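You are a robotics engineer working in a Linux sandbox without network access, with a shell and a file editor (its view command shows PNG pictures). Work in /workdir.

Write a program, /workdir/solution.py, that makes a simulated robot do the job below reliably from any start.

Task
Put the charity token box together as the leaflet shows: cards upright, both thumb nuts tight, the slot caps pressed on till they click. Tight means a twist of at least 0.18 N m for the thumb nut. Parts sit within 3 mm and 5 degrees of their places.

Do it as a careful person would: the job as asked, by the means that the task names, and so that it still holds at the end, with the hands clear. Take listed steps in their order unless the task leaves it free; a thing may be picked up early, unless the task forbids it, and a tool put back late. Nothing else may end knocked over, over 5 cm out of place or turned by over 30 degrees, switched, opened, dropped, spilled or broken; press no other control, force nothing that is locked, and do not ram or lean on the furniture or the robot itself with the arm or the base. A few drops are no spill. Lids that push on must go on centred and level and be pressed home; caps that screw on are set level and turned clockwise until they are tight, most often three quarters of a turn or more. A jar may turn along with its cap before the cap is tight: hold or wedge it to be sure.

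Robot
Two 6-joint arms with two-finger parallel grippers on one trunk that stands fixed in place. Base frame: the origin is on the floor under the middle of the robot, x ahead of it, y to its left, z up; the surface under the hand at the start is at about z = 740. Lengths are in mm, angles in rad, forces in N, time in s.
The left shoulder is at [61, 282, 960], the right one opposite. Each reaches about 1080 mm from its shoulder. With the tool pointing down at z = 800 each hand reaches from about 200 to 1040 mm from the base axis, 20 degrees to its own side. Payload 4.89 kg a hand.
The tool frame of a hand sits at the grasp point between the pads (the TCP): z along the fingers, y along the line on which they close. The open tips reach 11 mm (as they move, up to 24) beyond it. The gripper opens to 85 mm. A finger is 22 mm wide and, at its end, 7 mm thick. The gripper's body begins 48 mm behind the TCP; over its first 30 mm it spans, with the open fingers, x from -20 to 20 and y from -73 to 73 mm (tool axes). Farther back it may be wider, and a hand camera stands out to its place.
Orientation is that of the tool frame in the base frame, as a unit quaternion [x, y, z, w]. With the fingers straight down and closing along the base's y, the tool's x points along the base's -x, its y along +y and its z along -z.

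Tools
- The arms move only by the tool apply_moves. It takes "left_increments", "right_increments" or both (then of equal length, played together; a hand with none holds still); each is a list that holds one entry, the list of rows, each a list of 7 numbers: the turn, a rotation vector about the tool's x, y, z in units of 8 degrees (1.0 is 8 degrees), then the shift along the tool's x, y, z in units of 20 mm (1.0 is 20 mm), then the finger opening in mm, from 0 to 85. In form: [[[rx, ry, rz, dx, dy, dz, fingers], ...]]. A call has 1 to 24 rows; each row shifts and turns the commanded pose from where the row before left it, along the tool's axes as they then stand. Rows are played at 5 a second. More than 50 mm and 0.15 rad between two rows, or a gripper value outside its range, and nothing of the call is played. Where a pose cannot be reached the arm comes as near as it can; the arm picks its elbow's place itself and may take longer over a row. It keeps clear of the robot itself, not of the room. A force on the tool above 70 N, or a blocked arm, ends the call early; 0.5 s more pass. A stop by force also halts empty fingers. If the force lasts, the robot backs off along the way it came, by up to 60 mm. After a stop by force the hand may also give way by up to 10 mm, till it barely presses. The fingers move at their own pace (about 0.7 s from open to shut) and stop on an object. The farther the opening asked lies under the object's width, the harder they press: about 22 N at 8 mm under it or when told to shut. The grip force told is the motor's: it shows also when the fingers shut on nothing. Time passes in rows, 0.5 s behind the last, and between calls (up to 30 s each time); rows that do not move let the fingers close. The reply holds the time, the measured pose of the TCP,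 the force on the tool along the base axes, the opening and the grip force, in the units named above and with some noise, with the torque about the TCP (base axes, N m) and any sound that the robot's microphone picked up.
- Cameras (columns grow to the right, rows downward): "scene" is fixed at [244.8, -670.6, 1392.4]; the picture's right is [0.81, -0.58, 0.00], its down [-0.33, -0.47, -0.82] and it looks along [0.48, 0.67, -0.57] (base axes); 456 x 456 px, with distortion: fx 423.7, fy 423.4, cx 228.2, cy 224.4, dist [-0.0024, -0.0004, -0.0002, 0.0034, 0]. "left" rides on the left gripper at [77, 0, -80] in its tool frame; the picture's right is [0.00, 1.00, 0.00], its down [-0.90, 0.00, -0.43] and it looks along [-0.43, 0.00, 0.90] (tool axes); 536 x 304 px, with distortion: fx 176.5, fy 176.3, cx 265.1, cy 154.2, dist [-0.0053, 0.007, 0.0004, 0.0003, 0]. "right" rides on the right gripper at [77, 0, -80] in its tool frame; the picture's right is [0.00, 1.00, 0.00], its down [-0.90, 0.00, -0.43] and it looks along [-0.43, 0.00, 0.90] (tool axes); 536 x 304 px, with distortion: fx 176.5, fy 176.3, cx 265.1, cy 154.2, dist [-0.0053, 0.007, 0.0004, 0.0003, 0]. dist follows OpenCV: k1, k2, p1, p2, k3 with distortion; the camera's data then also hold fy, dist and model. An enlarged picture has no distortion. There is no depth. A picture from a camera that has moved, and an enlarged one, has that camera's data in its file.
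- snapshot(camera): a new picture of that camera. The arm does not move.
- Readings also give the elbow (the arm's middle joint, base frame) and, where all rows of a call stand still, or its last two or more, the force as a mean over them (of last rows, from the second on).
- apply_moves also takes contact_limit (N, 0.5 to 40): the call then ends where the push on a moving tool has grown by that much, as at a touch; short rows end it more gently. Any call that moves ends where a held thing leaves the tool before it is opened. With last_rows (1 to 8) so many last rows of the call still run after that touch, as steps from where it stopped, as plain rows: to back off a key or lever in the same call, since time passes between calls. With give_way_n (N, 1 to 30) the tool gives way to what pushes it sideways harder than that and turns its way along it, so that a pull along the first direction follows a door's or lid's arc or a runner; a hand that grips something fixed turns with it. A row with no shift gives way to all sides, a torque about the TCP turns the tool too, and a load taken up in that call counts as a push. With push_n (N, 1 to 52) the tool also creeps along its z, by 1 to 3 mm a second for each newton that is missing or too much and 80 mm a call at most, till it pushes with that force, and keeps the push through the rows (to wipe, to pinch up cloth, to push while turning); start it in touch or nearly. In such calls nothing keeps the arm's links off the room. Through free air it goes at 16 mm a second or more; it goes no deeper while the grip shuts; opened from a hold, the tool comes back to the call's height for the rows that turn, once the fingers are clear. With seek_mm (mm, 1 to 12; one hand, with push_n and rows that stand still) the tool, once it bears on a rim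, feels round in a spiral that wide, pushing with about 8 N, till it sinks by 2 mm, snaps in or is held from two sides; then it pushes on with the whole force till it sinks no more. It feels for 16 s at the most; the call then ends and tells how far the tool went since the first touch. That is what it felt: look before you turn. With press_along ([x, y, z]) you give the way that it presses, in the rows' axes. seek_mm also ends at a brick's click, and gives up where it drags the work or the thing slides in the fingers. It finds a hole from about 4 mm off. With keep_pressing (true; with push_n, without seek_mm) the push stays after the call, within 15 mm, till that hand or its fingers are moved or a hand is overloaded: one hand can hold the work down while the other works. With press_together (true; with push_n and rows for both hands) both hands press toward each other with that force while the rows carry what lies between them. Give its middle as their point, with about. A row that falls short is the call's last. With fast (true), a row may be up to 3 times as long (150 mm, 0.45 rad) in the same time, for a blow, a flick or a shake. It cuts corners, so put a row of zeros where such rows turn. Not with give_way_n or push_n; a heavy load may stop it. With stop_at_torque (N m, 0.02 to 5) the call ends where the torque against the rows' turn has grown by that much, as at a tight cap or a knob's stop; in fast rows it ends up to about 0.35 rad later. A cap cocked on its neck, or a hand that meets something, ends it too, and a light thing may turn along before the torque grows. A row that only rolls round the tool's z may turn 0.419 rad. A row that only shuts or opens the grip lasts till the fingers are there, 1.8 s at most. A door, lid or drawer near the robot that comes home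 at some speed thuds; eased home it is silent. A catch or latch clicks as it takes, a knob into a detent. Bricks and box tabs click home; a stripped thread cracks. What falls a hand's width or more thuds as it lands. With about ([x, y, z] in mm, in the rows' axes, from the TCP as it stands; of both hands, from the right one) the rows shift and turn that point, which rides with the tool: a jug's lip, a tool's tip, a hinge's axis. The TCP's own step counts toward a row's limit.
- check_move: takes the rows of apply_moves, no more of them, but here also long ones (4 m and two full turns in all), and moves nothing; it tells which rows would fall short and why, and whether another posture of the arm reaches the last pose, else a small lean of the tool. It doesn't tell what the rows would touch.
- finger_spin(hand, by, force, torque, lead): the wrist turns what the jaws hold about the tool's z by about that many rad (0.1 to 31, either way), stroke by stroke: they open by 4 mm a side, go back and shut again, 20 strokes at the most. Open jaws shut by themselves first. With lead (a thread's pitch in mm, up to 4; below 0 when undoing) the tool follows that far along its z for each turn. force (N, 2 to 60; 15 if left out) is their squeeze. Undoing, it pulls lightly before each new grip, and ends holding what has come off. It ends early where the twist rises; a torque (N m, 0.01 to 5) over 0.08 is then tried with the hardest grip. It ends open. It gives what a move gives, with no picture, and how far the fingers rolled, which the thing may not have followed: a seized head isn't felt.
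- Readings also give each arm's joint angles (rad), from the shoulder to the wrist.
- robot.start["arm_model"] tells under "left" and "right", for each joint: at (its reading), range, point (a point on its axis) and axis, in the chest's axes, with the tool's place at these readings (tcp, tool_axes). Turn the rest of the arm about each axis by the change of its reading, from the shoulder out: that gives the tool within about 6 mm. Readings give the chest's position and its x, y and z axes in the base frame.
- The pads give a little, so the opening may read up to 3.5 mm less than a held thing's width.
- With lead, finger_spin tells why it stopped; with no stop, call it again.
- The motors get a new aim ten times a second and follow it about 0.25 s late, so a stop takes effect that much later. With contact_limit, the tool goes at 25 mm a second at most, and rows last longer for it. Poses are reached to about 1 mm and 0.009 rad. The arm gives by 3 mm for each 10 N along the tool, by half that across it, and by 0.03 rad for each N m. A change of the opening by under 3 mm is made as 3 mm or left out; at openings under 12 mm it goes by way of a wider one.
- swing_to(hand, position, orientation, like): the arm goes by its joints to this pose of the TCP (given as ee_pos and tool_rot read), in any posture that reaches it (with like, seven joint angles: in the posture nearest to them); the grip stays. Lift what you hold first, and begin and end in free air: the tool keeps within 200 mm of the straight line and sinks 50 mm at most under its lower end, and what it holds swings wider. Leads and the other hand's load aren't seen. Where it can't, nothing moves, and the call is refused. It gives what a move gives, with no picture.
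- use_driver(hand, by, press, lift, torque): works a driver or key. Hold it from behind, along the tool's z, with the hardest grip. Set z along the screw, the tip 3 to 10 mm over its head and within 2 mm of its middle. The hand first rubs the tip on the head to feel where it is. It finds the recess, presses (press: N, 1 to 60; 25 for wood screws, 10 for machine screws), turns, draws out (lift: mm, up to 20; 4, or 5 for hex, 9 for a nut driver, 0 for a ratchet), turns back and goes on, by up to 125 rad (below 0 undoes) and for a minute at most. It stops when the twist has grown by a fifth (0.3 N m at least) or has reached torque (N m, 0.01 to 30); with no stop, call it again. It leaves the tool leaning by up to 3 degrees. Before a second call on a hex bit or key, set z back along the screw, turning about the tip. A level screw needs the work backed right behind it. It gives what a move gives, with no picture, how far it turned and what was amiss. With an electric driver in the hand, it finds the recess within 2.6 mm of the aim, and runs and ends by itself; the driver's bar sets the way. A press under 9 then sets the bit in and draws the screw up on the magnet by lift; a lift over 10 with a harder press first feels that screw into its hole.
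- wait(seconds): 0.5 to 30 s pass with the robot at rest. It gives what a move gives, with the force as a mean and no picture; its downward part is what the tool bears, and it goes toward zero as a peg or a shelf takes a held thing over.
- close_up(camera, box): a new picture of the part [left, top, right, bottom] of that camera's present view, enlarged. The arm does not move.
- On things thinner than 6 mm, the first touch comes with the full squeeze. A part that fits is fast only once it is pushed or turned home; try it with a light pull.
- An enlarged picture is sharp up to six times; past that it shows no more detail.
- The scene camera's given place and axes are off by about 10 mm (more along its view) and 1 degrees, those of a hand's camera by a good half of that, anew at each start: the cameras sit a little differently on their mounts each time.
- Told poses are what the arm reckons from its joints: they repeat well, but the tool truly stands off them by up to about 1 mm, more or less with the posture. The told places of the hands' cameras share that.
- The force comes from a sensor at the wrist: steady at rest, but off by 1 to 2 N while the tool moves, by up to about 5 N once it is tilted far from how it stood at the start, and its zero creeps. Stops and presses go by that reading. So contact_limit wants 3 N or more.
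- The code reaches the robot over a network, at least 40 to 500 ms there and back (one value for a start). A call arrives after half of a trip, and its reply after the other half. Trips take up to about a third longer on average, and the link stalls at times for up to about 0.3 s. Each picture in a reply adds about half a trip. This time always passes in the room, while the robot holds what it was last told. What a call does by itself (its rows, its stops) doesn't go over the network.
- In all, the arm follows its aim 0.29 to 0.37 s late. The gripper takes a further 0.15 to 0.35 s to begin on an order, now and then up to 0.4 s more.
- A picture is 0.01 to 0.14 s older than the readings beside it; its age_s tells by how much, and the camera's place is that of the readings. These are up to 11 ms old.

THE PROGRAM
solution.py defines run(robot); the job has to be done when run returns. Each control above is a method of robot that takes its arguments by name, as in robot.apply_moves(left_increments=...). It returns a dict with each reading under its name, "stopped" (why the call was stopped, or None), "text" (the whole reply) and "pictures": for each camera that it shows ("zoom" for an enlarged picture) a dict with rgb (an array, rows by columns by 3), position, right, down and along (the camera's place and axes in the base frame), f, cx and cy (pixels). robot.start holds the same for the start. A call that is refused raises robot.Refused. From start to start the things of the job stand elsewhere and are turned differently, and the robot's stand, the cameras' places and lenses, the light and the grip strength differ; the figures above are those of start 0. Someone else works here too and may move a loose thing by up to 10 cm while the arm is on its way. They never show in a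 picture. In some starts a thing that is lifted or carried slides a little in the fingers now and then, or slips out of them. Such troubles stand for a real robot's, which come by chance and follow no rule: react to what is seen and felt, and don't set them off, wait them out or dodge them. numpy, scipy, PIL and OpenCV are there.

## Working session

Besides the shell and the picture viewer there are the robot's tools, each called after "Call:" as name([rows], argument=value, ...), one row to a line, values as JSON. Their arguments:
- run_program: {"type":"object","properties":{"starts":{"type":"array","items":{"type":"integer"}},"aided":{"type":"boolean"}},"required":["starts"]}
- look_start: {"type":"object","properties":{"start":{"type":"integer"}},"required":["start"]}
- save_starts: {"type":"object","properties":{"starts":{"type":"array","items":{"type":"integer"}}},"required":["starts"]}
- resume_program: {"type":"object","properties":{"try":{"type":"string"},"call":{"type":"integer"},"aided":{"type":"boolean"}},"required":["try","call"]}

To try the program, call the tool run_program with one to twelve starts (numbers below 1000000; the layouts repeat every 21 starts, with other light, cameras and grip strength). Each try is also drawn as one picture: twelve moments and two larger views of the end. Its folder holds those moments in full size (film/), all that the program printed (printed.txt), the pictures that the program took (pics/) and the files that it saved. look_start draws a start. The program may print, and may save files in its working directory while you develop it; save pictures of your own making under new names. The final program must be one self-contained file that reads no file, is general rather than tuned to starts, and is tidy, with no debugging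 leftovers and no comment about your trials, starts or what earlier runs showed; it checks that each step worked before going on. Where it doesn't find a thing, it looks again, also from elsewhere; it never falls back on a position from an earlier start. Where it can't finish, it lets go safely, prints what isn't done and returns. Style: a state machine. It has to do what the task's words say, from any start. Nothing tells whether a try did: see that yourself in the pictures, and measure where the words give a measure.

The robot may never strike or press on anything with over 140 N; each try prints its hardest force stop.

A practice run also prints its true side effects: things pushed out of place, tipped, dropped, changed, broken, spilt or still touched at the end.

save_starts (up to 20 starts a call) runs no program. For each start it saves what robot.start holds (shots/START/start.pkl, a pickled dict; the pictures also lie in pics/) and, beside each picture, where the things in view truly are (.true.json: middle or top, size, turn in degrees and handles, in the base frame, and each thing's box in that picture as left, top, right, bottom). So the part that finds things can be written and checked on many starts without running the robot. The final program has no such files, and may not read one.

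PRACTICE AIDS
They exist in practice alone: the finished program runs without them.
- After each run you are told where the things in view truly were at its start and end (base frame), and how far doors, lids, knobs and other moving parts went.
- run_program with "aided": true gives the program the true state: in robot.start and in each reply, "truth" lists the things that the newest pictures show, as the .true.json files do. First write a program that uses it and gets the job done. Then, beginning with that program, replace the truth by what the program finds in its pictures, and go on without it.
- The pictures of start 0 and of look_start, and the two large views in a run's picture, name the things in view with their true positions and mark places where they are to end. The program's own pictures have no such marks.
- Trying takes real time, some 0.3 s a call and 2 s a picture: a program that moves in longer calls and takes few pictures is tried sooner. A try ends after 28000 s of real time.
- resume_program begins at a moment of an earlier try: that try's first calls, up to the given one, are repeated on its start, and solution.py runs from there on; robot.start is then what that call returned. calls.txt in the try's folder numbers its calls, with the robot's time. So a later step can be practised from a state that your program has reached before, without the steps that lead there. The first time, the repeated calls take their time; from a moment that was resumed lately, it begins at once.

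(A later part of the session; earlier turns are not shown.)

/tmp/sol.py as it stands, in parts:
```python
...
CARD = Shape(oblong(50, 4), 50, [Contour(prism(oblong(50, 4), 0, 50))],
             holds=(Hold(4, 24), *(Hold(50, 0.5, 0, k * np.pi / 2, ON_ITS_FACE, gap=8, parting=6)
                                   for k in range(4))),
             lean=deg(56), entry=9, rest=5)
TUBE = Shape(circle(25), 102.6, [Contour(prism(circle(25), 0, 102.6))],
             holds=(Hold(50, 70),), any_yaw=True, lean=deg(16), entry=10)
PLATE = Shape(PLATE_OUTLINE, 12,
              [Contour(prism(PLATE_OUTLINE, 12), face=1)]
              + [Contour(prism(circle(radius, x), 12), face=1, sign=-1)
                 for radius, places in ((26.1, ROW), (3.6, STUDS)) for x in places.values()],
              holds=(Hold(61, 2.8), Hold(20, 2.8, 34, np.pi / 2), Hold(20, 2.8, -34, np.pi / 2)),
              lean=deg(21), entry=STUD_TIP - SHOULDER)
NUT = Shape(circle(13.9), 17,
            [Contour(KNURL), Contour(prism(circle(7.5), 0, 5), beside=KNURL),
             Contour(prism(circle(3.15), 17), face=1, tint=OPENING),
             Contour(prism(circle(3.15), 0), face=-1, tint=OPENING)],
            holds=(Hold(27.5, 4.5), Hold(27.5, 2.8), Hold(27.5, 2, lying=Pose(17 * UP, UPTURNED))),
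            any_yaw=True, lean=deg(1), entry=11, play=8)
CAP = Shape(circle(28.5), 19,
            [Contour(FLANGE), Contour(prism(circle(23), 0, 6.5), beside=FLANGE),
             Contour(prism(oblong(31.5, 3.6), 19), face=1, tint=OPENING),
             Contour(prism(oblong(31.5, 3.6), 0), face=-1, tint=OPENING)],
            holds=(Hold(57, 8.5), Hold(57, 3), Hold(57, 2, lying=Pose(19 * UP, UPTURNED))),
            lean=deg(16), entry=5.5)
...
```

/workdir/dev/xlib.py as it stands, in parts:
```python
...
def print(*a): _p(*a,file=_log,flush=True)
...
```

View /workdir/view/v.png

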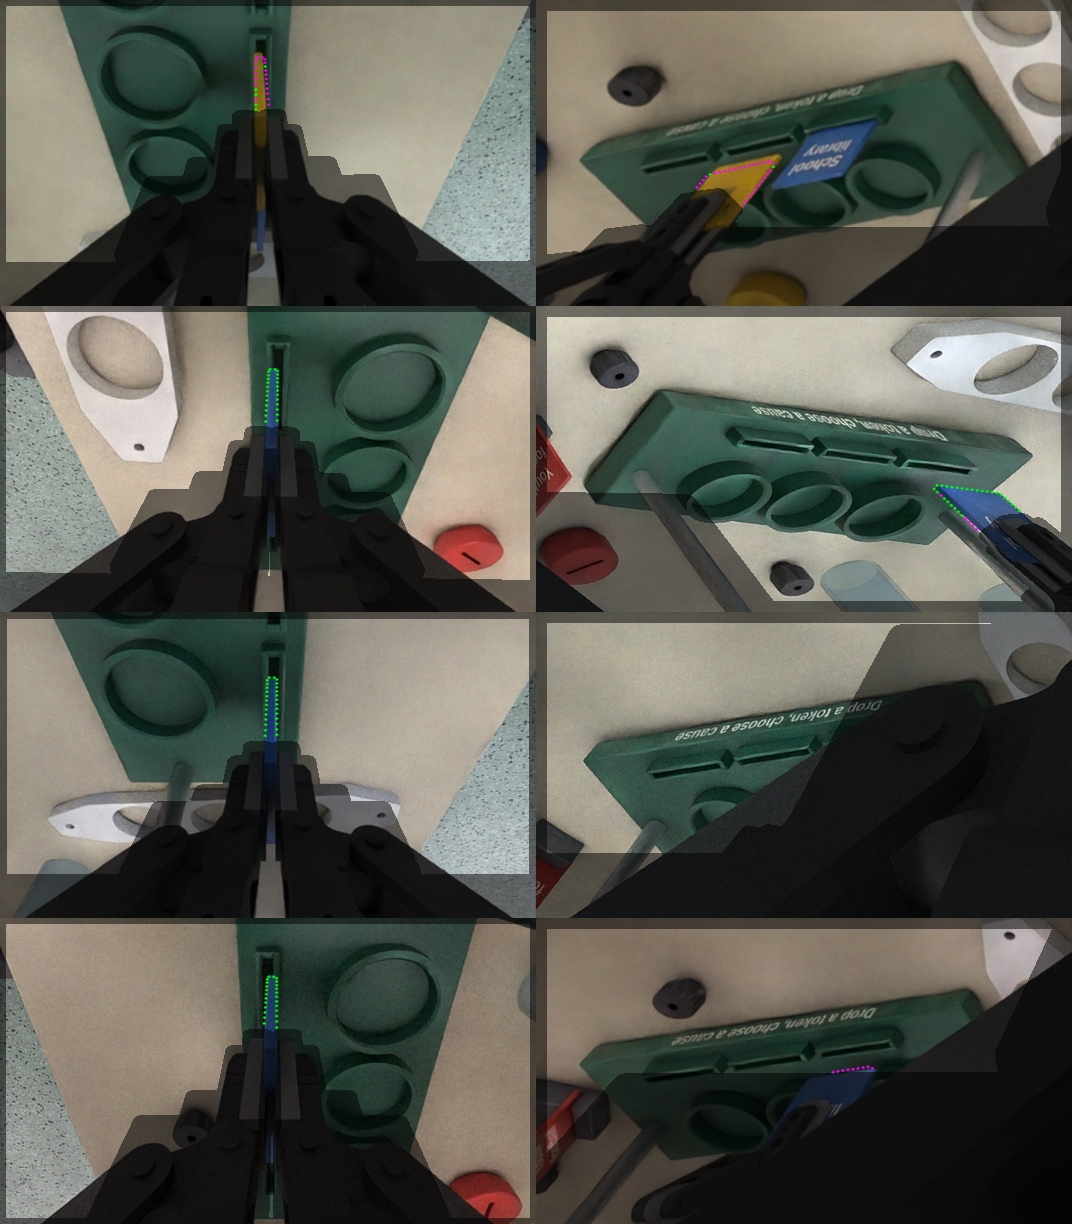

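```bash
cd /workdir; ls -d runs/01[4-9]*/data.pkl | tr '\n' ' '; du -sh runs; df -h . | tail -1; grep -n "NUT\|NOPLAN\|RELAY\|left the tool" runs/019_start6/log.txt | cut -c1-220 | head -40
```

```text
runs/014_start25/data.pkl runs/014_start26/data.pkl runs/014_start29/data.pkl runs/014_start33/data.pkl runs/014_start34/data.pkl runs/014_start40/data.pkl runs/015_start25/data.pkl runs/016_start26/data.pkl runs/017_start0/data.pkl runs/017_start1/data.pkl runs/017_start10/data.pkl runs/017_start4/data.pkl runs/017_start9/data.pkl runs/018_start21/data.pkl runs/018_start23/data.pkl runs/018_start27/data.pkl runs/018_start33/data.pkl runs/018_start35/data.pkl runs/018_start37/data.pkl runs/019_start0/data.pkl runs/019_start1/data.pkl runs/019_start10/data.pkl runs/019_start12/data.pkl runs/019_start13/data.pkl runs/019_start26/data.pkl runs/019_start4/data.pkl runs/019_start6/data.pkl runs/019_start8/data.pkl runs/019_start9/data.pkl 1.1G	runs
/dev/vda        252G  2.6G   79G   4% /
53:    #95 apply_moves t=193.4 [] p=[746.7, -22.3, 833.0] F=[-0.2, -0.4, 0.2] T=[0.08, -0.03, 0.01] op=0.0 stopped in row 16 (right hand): the held thing left the tool; the commanded pose is now the measured one
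153:    fit NUT black #208 sup=1.00 at=[ 642.28 -273.82  740.  ] d=[ 0.46 -0.49  0.  ] r=[ 0.  0. -0.] TRUE-est=[-0.3 -0.2 -0.5] yaw0.0 tilt0
157:    #212 apply_moves t=426.4 [] p=[677.2, -50.9, 792.0] F=[0.0, 0.0, -0.3] T=[0.02, -0.03, 0.01] op=15.1 stopped in row 15 (left hand): the held thing left the tool; the commanded pose is now the measured one
160:    TRUTH NUT black [('thum', [675.0, -88.0, 753.0], 145.0, 90), ('thum', [925.0, -61.0, 748.0], -14.0, 0)]
163:    FALLEN NUT black #226 near [676.25 -87.81 740.  ] sup=0.80 mid=[675.21 -88.31 753.9 ] tilt 90 cpu 1.7 TRUE-est=[-0.2  0.3 -0.9] yaw-0.0 tilt90
164:== RELAY NUT black to [660.   0.] tilt 0 from [925.26 -60.11 739.99] right lean 10/10 w 27.5 cost 26 cpu 0.8
168:    fit NUT black #233 sup=1.00 at=[925.37 -61.12 739.99] d=[-0.06  0.35  0.  ] r=[-0. -0.  0.] TRUE-est=[-0.4  0.1 -0.5] yaw-0.0 tilt0
172:    #237 apply_moves t=489.0 [] p=[843.1, -137.4, 891.8] F=[0.7, -0.8, -1.3] T=[0.18, 0.09, 0.01] op=15.1 heard: thud | stopped in row 10 (right hand): the held thing left the tool; the commanded pose is now the meas
175:    TRUTH NUT black [('thum', [675.0, -88.0, 753.0], 145.0, 90), ('thum', [925.0, -61.0, 749.0], -15.0, 0)]
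178:    FALLEN NUT black #251 near [871.36 -87.46 740.  ] sup=0.73 mid=[873.05 -86.8  748.5 ] tilt 180 cpu 1.6 TRUE-est=[52.  25.8  0.5] yaw-0.0 tilt0
179:== NOPLAN left thumb nut cpu 0.3
182:    TRUTH NUT black [('thum', [675.0, -88.0, 753.0], 145.0, 90), ('thum', [925.0, -61.0, 749.0], -15.0, 0)]
183:    MOVED NUT black [873.05 -86.8  757.  ] -> [870.57 -88.51 740.  ] tilt 0 TRUE-est=[54.4 27.5  0.5] yaw-0.0 tilt0
186:    FALLEN NUT black #265 near [676.39 -87.34 740.  ] sup=0.80 mid=[675.37 -88.22 753.87] tilt 90 cpu 1.7 TRUE-est=[-0.4  0.2 -0.9] yaw0.0 tilt90
187:== NOPLAN left thumb nut cpu 0.3
190:    TRUTH NUT black [('thum', [675.0, -88.0, 753.0], 145.0, 90), ('thum', [925.0, -61.0, 749.0], -15.0, 0)]
193:    FALLEN NUT black #279 near [676.42 -87.18 740.  ] sup=0.78 mid=[675.52 -88.44 753.88] tilt 90 cpu 1.5 TRUE-est=[-0.5  0.4 -0.9] yaw0.0 tilt90
194:== NOPLAN left thumb nut cpu 0.3
197:    TRUTH NUT black [('thum', [675.0, -88.0, 753.0], 145.0, 90), ('thum', [925.0, -61.0, 749.0], -15.0, 0)]
200:    FALLEN NUT black #293 near [676.38 -87.31 740.  ] sup=0.79 mid=[675.47 -88.4  753.9 ] tilt 90 cpu 2.0 TRUE-est=[-0.5  0.4 -0.9] yaw0.0 tilt90
201:== NOPLAN left thumb nut cpu 0.3
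204:    TRUTH NUT black [('thum', [675.0, -88.0, 753.0], 145.0, 90), ('thum', [925.0, -61.0, 749.0], -15.0, 0)]
207:    FALLEN NUT black #307 near [676.33 -87.41 740.  ] sup=0.82 mid=[675.39 -88.25 753.9 ] tilt 90 cpu 2.0 TRUE-est=[-0.4  0.3 -0.9] yaw0.0 tilt90
208:== NOPLAN left thumb nut cpu 0.3
211:    TRUTH NUT black [('thum', [675.0, -88.0, 753.0], 145.0, 90), ('thum', [925.0, -61.0, 749.0], -15.0, 0)]
214:    FALLEN NUT black #321 near [676.56 -87.34 740.  ] sup=0.79 mid=[675.44 -88.49 753.9 ] tilt 90 cpu 1.8 TRUE-est=[-0.4  0.5 -0.9] yaw-0.0 tilt90
215:== NOPLAN left thumb nut cpu 0.3
218:    TRUTH NUT black [('thum', [675.0, -88.0, 753.0], 145.0, 90), ('thum', [925.0, -61.0, 749.0], -15.0, 0)]
221:    FALLEN NUT black #335 near [676.4  -87.35 740.  ] sup=0.82 mid=[675.51 -88.4  753.9 ] tilt 90 cpu 1.8 TRUE-est=[-0.5  0.4 -0.9] yaw0.0 tilt90
222:== NOPLAN left thumb nut cpu 0.3
225:    TRUTH NUT black [('thum', [675.0, -88.0, 753.0], 145.0, 90), ('thum', [925.0, -61.0, 749.0], -15.0, 0)]
228:    FALLEN NUT black #349 near [676.46 -87.2  740.  ] sup=0.79 mid=[675.57 -88.5  753.9 ] tilt 90 cpu 1.9 TRUE-est=[-0.6  0.5 -0.9] yaw-0.0 tilt90
229:== NOPLAN left thumb nut cpu 0.3
232:    TRUTH NUT black [('thum', [675.0, -88.0, 753.0], 145.0, 90), ('thum', [925.0, -61.0, 749.0], -15.0, 0)]
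235:    FALLEN NUT black #363 near [676.13 -87.54 740.  ] sup=0.82 mid=[675.23 -88.49 753.9 ] tilt 90 cpu 1.5 TRUE-est=[-0.2  0.5 -0.9] yaw-0.0 tilt90
236:== NOPLAN left thumb nut cpu 0.3
239:    TRUTH NUT black [('thum', [675.0, -88.0, 753.0], 145.0, 90), ('thum', [925.0, -61.0, 749.0], -15.0, 0)]
242:    FALLEN NUT black #377 near [676.47 -87.48 740.  ] sup=0.77 mid=[675.67 -88.54 753.9 ] tilt 90 cpu 1.8 TRUE-est=[-0.7  0.5 -0.9] yaw-0.0 tilt90
243:== NOPLAN left thumb nut cpu 0.3
246:    TRUTH NUT black [('thum', [675.0, -88.0, 753.0], 145.0, 90), ('thum', [925.0, -61.0, 749.0], -15.0, 0)]
```

```bash
cd /workdir; python3 - <<'E'
import re,glob
import numpy as np
for f in sorted(glob.glob('runs/01[5679]_*/log.txt')):
    st=None; first=False
    for l in open(f):
        m=re.match(r'  \[(\w+)\]',l)
        if m: prev=st; st=m.group(1); first=(st in('align','set_down') and prev=='carry')
        m=re.match(r'    fit (CARD|TUBE|PLATE|NUT|CAP) .*sup=(\S+).* d=\[(.*?)\] r=\[(.*?)\] TRUE-est=\[(.*?)\]',l)
        if m and first:
            d,r,e=[np.array(m.group(k).split(),float) for k in(3,4,5)]
            if np.abs(d).max()>1.8 or np.abs(e).max()>2.2 or np.abs(r).max()>2: print(f[5:17],l.strip()[:190])
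            if m.group(1)!='PLATE': first=False
E
```

```text
019_start0/l fit CARD yellow #79 sup=0.96 at=[754.83   9.66 779.6 ] d=[-1.76 -0.7   5.47] r=[ 0.16 -0.36 -0.18] TRUE-est=[ 0.3 -1.5 -0.6] yaw-0.3 tilt0
019_start0/l fit CARD red #103 sup=0.90 at=[753.09 -59.51 787.6 ] d=[-1.26 -0.38 -3.  ] r=[ 0.18  0.42 -0.13] TRUE-est=[-0.1 -1.6 -2.6] yaw-0.1 tilt0
019_start1/l fit CARD yellow #78 sup=0.93 at=[775.8   55.05 787.38] d=[-1.22  0.07 -1.57] r=[0.02 0.12 0.12] TRUE-est=[ 0.2 -2.  -2.4] yaw0.9 tilt0
019_start10/ fit CARD blue #60 sup=0.96 at=[738.48 225.53 785.77] d=[-1.88 -0.47 -0.67] r=[ 0.   -0.1  -0.68] TRUE-est=[ 0.5  2.3 -0.8] yaw-0.6 tilt0
019_start10/ fit CARD red #106 sup=0.97 at=[742.24  88.07 786.25] d=[-2.9   0.24 -0.71] r=[-0.09 -0.07  0.39] TRUE-est=[ 1.   2.9 -2.2] yaw0.1 tilt1
019_start12/ fit TUBE clear #150 sup=0.31 at=[795.57 -87.53 783.8 ] d=[3.46 0.3  0.59] r=[-0.12  2.4   0.02] TRUE-est=[  1.5   2.2 -12.1] yaw0.0 tilt0
019_start12/ fit PLATE white #229 sup=0.44 at=[808.67 -18.09 889.29] d=[-0.04  1.2   0.28] r=[-0.27  0.66 -0.21] TRUE-est=[-1.7  0.2  6.7] yaw-0.7 tilt1
019_start12/ fit PLATE white #229 sup=0.46 at=[807.93 -18.09 885.38] d=[-0.31  0.47 -1.79] r=[-0.09 -0.6  -1.16] TRUE-est=[-1.   0.  10.6] yaw-1.7 tilt1
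019_start13/ fit PLATE white #173 sup=0.62 at=[793.63  84.48 895.97] d=[-1.04  0.44 -4.21] r=[-0.07 -2.05  0.52] TRUE-est=[-0.6  1.3  2. ] yaw0.8 tilt0
019_start13/ fit PLATE white #173 sup=0.37 at=[793.42  85.81 887.94] d=[ 0.28  0.24 -2.17] r=[-0.09 -0.59 -0.4 ] TRUE-est=[-0.4  0.1 10.1] yaw-0.1 tilt0
019_start26/ fit CARD red #117 sup=0.96 at=[794.24 134.76 787.44] d=[ 1.85 -0.41 -1.22] r=[0.2  0.49 0.5 ] TRUE-est=[-0.1  2.1 -1.4] yaw0.7 tilt1
019_start26/ fit CARD red #145 sup=0.94 at=[793.64 137.98 784.83] d=[-1.11  0.3   0.21] r=[-0.07 -0.65  0.55] TRUE-est=[-0.7  2.4 -1.8] yaw1.4 tilt1
019_start4/l fit CARD blue #61 sup=0.95 at=[746.69  36.22 784.68] d=[ 2.26  0.45 -1.08] r=[-0.12  0.62  0.06] TRUE-est=[-0.5 -1.1 -1.7] yaw-0.5 tilt0
019_start4/l fit PLATE white #209 sup=0.63 at=[809.52 -32.29 895.45] d=[-0.88  0.86 -4.3 ] r=[-0.05 -1.47  0.8 ] TRUE-est=[-1.5  0.1  1.6] yaw0.7 tilt0
019_start4/l fit PLATE white #209 sup=0.23 at=[808.72 -32.21 886.19] d=[-0.53  0.06 -1.06] r=[-0.03  0.25 -0.13] TRUE-est=[-0.7  0.2 10.8] yaw-0.2 tilt0
019_start6/l fit PLATE white #196 sup=0.86 at=[812.91  43.71 896.76] d=[ 1.87  0.61 -5.78] r=[ 0.02  0.25 -0.03] TRUE-est=[0.1 0.3 0.2] yaw0.2 tilt0
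019_start6/l fit PLATE white #196 sup=0.36 at=[812.92  43.49 885.07] d=[ 0.14  0.66 -0.36] r=[-0.17  1.03  0.05] TRUE-est=[ 0.1  0.6 11.9] yaw0.4 tilt0
019_start8/l fit CARD yellow #136 sup=0.62 at=[811.04  99.11 786.41] d=[-1.81  0.07 -1.81] r=[-0.03 -0.17  0.02] TRUE-est=[-0.1 -2.1 -1.4] yaw-0.2 tilt0
019_start9/l fit PLATE white #250 sup=0.54 at=[742.76 119.52 751.77] d=[-2.66 -0.02 -0.7 ] r=[  0.12 -12.7    0.01] TRUE-est=[-1.4 -0.6  5.4] yaw-0.3 tilt0
019_start9/l fit PLATE white #250 sup=0.49 at=[741.11 119.85 745.53] d=[-1.01  0.3  -0.47] r=[-0.05 -1.34 -0.  ] TRUE-est=[-1.  -0.9 11.5] yaw-0.4 tilt0
019_start9/l fit PLATE white #268 sup=0.81 at=[887.82 -25.04 895.38] d=[-1.64 -0.86 -5.39] r=[0.02 0.13 0.01] TRUE-est=[-0.9  1.   0.6] yaw0.3 tilt0
019_start9/l fit PLATE white #268 sup=0.29 at=[887.21 -25.36 883.8 ] d=[ 0.13 -0.29 -0.08] r=[ 0.07  0.81 -0.66] TRUE-est=[-0.2  1.3 12.2] yaw-0.3 tilt0
```

```bash
cd /workdir; grep -n -A12 "fit TUBE clear #150" runs/019_start12/log.txt | cut -c1-200 | head -24; python3 - <<'E'
import re,glob
import numpy as np
from collections import defaultdict
G=defaultdict(list)
for f in sorted(glob.glob('runs/019_*/log.txt')):
    st=None
    for l in open(f):
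        m=re.match(r'  \[(\w+)\]',l)
        if m: st=m.group(1)
        m=re.match(r'    fit (\w+) (\w+) #(\d+) sup=(\S+)',l)
        if m and st in('align','set_down','check','pick','locate'): G[st,m.group(1),f[9:16],m.group(3)].append(float(m.group(4)))
for st in('align','set_down'):
  for sh in('TUBE','PLATE','NUT','CAP'):
    print(st,sh,[tuple(int(100*x) for x in v) for k,v in G.items() if k[:2]==(st,sh)])
for st in('check','pick','locate'):
  for sh in('CARD','TUBE','PLATE','NUT','CAP','SOCKETS'):
    print(st,sh,sorted(int(100*v[0]) for k,v in G.items() if k[:2]==(st,sh)))
E
```

```text
115:    fit TUBE clear #150 sup=0.31 at=[795.57 -87.53 783.8 ] d=[3.46 0.3  0.59] r=[-0.12  2.4   0.02] TRUE-est=[  1.5   2.2 -12.1] yaw0.0 tilt0
116:    fit TUBE clear #150 sup=0.31 at=[796.54 -86.39 779.09] d=[ 1.99  0.58 -0.69] r=[-0.22  1.15 -0.01] TRUE-est=[ 1.3  1.8 -7.4] yaw0.0 tilt0
117:    fit TUBE clear #150 sup=0.72 at=[798.08 -84.25 771.22] d=[-0.55  1.31  1.17] r=[-0.36  0.09  0.01] TRUE-est=[0.5 0.4 0.5] yaw0.0 tilt0
118-  [insert] #150 t=324.2
119-    #153 apply_moves t=331.6 ['contact_limit'] p=[798.2, -85.8, 862.4] F=[0.4, 0.8, 1.4] T=[-0.03, 0.05, -0.01] op=50.0 stopped in row 9 (right hand): TOUCH
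120-  [check] #155 t=335.0
121-    fit TUBE clear #157 sup=0.66 at=[799.34 -84.54 757.54] d=[-0.85  0.36 -0.26] r=[ 0.06  1.07 -0.14] TRUE-est=[-0.2 -0.5  0.2] yaw-0.0 tilt0
122-== tube behind the yellow card from [867.58 242.07 740.  ] left lean 0/0 w 50 cost 8 cpu 1.2
123-  [locate] #157 t=336.7
124-    SHORT right by 3 of [ 500. -520. 1060.]
125-    fit SOCKETS green #162 sup=0.76 at=[788.39 -16.35 740.  ] d=[-0.2  -0.71  0.  ] r=[ 0.   -0.    0.13] TRUE-est=[ 0.6  1.4 -0.5] yaw-0.5 tilt0
126-  [pick] #162 t=349.7
127-    fit TUBE clear #164 sup=0.94 at=[867.45 241.8  739.99] d=[-0.14 -0.16 -0.01] r=[ 0. -0.  0.] TRUE-est=[ 0.5  0.2 -0.3] yaw0.0 tilt0
128-    #166 apply_moves t=358.5 ['contact_limit'] p=[868.0, 241.8, 830.8] F=[-0.2, -0.6, 0.2] T=[0.06, -0.04, 0.0] op=68.4 
129-  [carry] #167 t=360.4
align TUBE [(31, 31, 72), (72, 34, 32), (56, 55, 31), (62, 30, 22), (51, 32, 26), (51, 51, 21), (61, 27, 19), (51, 26, 16), (65, 30, 32), (71, 68, 28), (55, 30, 28), (59, 28, 30), (63, 64, 28), (69, 39, 35), (53, 20, 15)]
align PLATE [(85, 44, 46), (92,), (97,), (59,), (72,), (28,), (95, 62, 37), (87,), (82,), (60,), (68,), (32,), (87, 63, 23), (91,), (91,), (51,), (61,), (48,), (86, 86, 36), (83, 81, 28), (80,), (87,), (45,), (52,), (41,)]
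align NUT [(100, 100, 10), (100, 100, 9), (100, 100, 10), (100, 100, 10), (100, 100, 11), (100, 100, 7), (98, 98, 12), (98, 100, 7)]
align CAP [(100, 100, 39), (100, 100, 99), (100, 100, 100), (100, 100, 35), (100, 100, 100), (100, 100, 32), (100, 100, 40), (100, 100, 38), (100, 100, 100), (82, 56, 6), (100, 100, 2), (82, 82, 4)]
set_down TUBE [(83, 83, 41)]
set_down PLATE [(78, 54, 49)]
set_down NUT [(100, 10, 4)]
set_down CAP []
check CARD [38, 42, 65, 73, 80, 81, 85, 87, 89, 91, 92, 92, 93, 93, 94, 94, 94, 95, 96, 96, 97, 98, 98, 99, 99]
check TUBE [39, 42, 43, 44, 44, 46, 49, 54, 55, 55, 56, 56, 56, 57, 66]
check PLATE [93, 94, 95, 98, 98]
check NUT [94, 97, 97, 97, 97, 98, 98, 99, 100]
check CAP [99, 99, 100, 100, 100, 100, 100, 100, 100, 100, 100, 100]
check SOCKETS [75, 88]
pick CARD [66, 74, 79, 92, 92, 93, 94, 94, 95, 95, 95, 95, 96, 96, 97, 97, 97, 97, 98, 98, 98, 98, 98, 99, 99, 99, 99, 99, 99, 100]
pick TUBE [78, 80, 82, 83, 85, 86, 89, 91, 94, 94, 94, 96, 97, 98, 98, 99, 100]
pick PLATE [93, 98, 98, 98, 100, 100]
pick NUT [98, 99, 99, 100, 100, 100, 100, 100, 100, 100, 100]
pick CAP [0, 2, 100, 100, 100, 100, 100, 100, 100, 100, 100, 100, 100, 100]
pick SOCKETS []
locate CARD []
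locate TUBE []
locate PLATE []
locate NUT []
locate CAP []
locate SOCKETS [50, 51, 53, 53, 53, 55, 55, 56, 56, 56, 56, 56, 56, 56, 57, 57, 57, 57, 59, 59, 60, 60, 60, 60, 61, 62, 62, 62, 64, 64, 64, 64, 64, 64, 64, 65, 65, 65, 66, 66, 67, 67, 68, 68, 69, 69, 69, 69, 70, 70, 70, 70, 71, 71, 72, 72, 72, 72, 72, 72, 72, 73, 74, 74, 75, 75, 75, 76, 76, 76, 76, 76, 77, 77, 77, 77, 77, 77, 78, 78, 79, 79, 79, 80]
```

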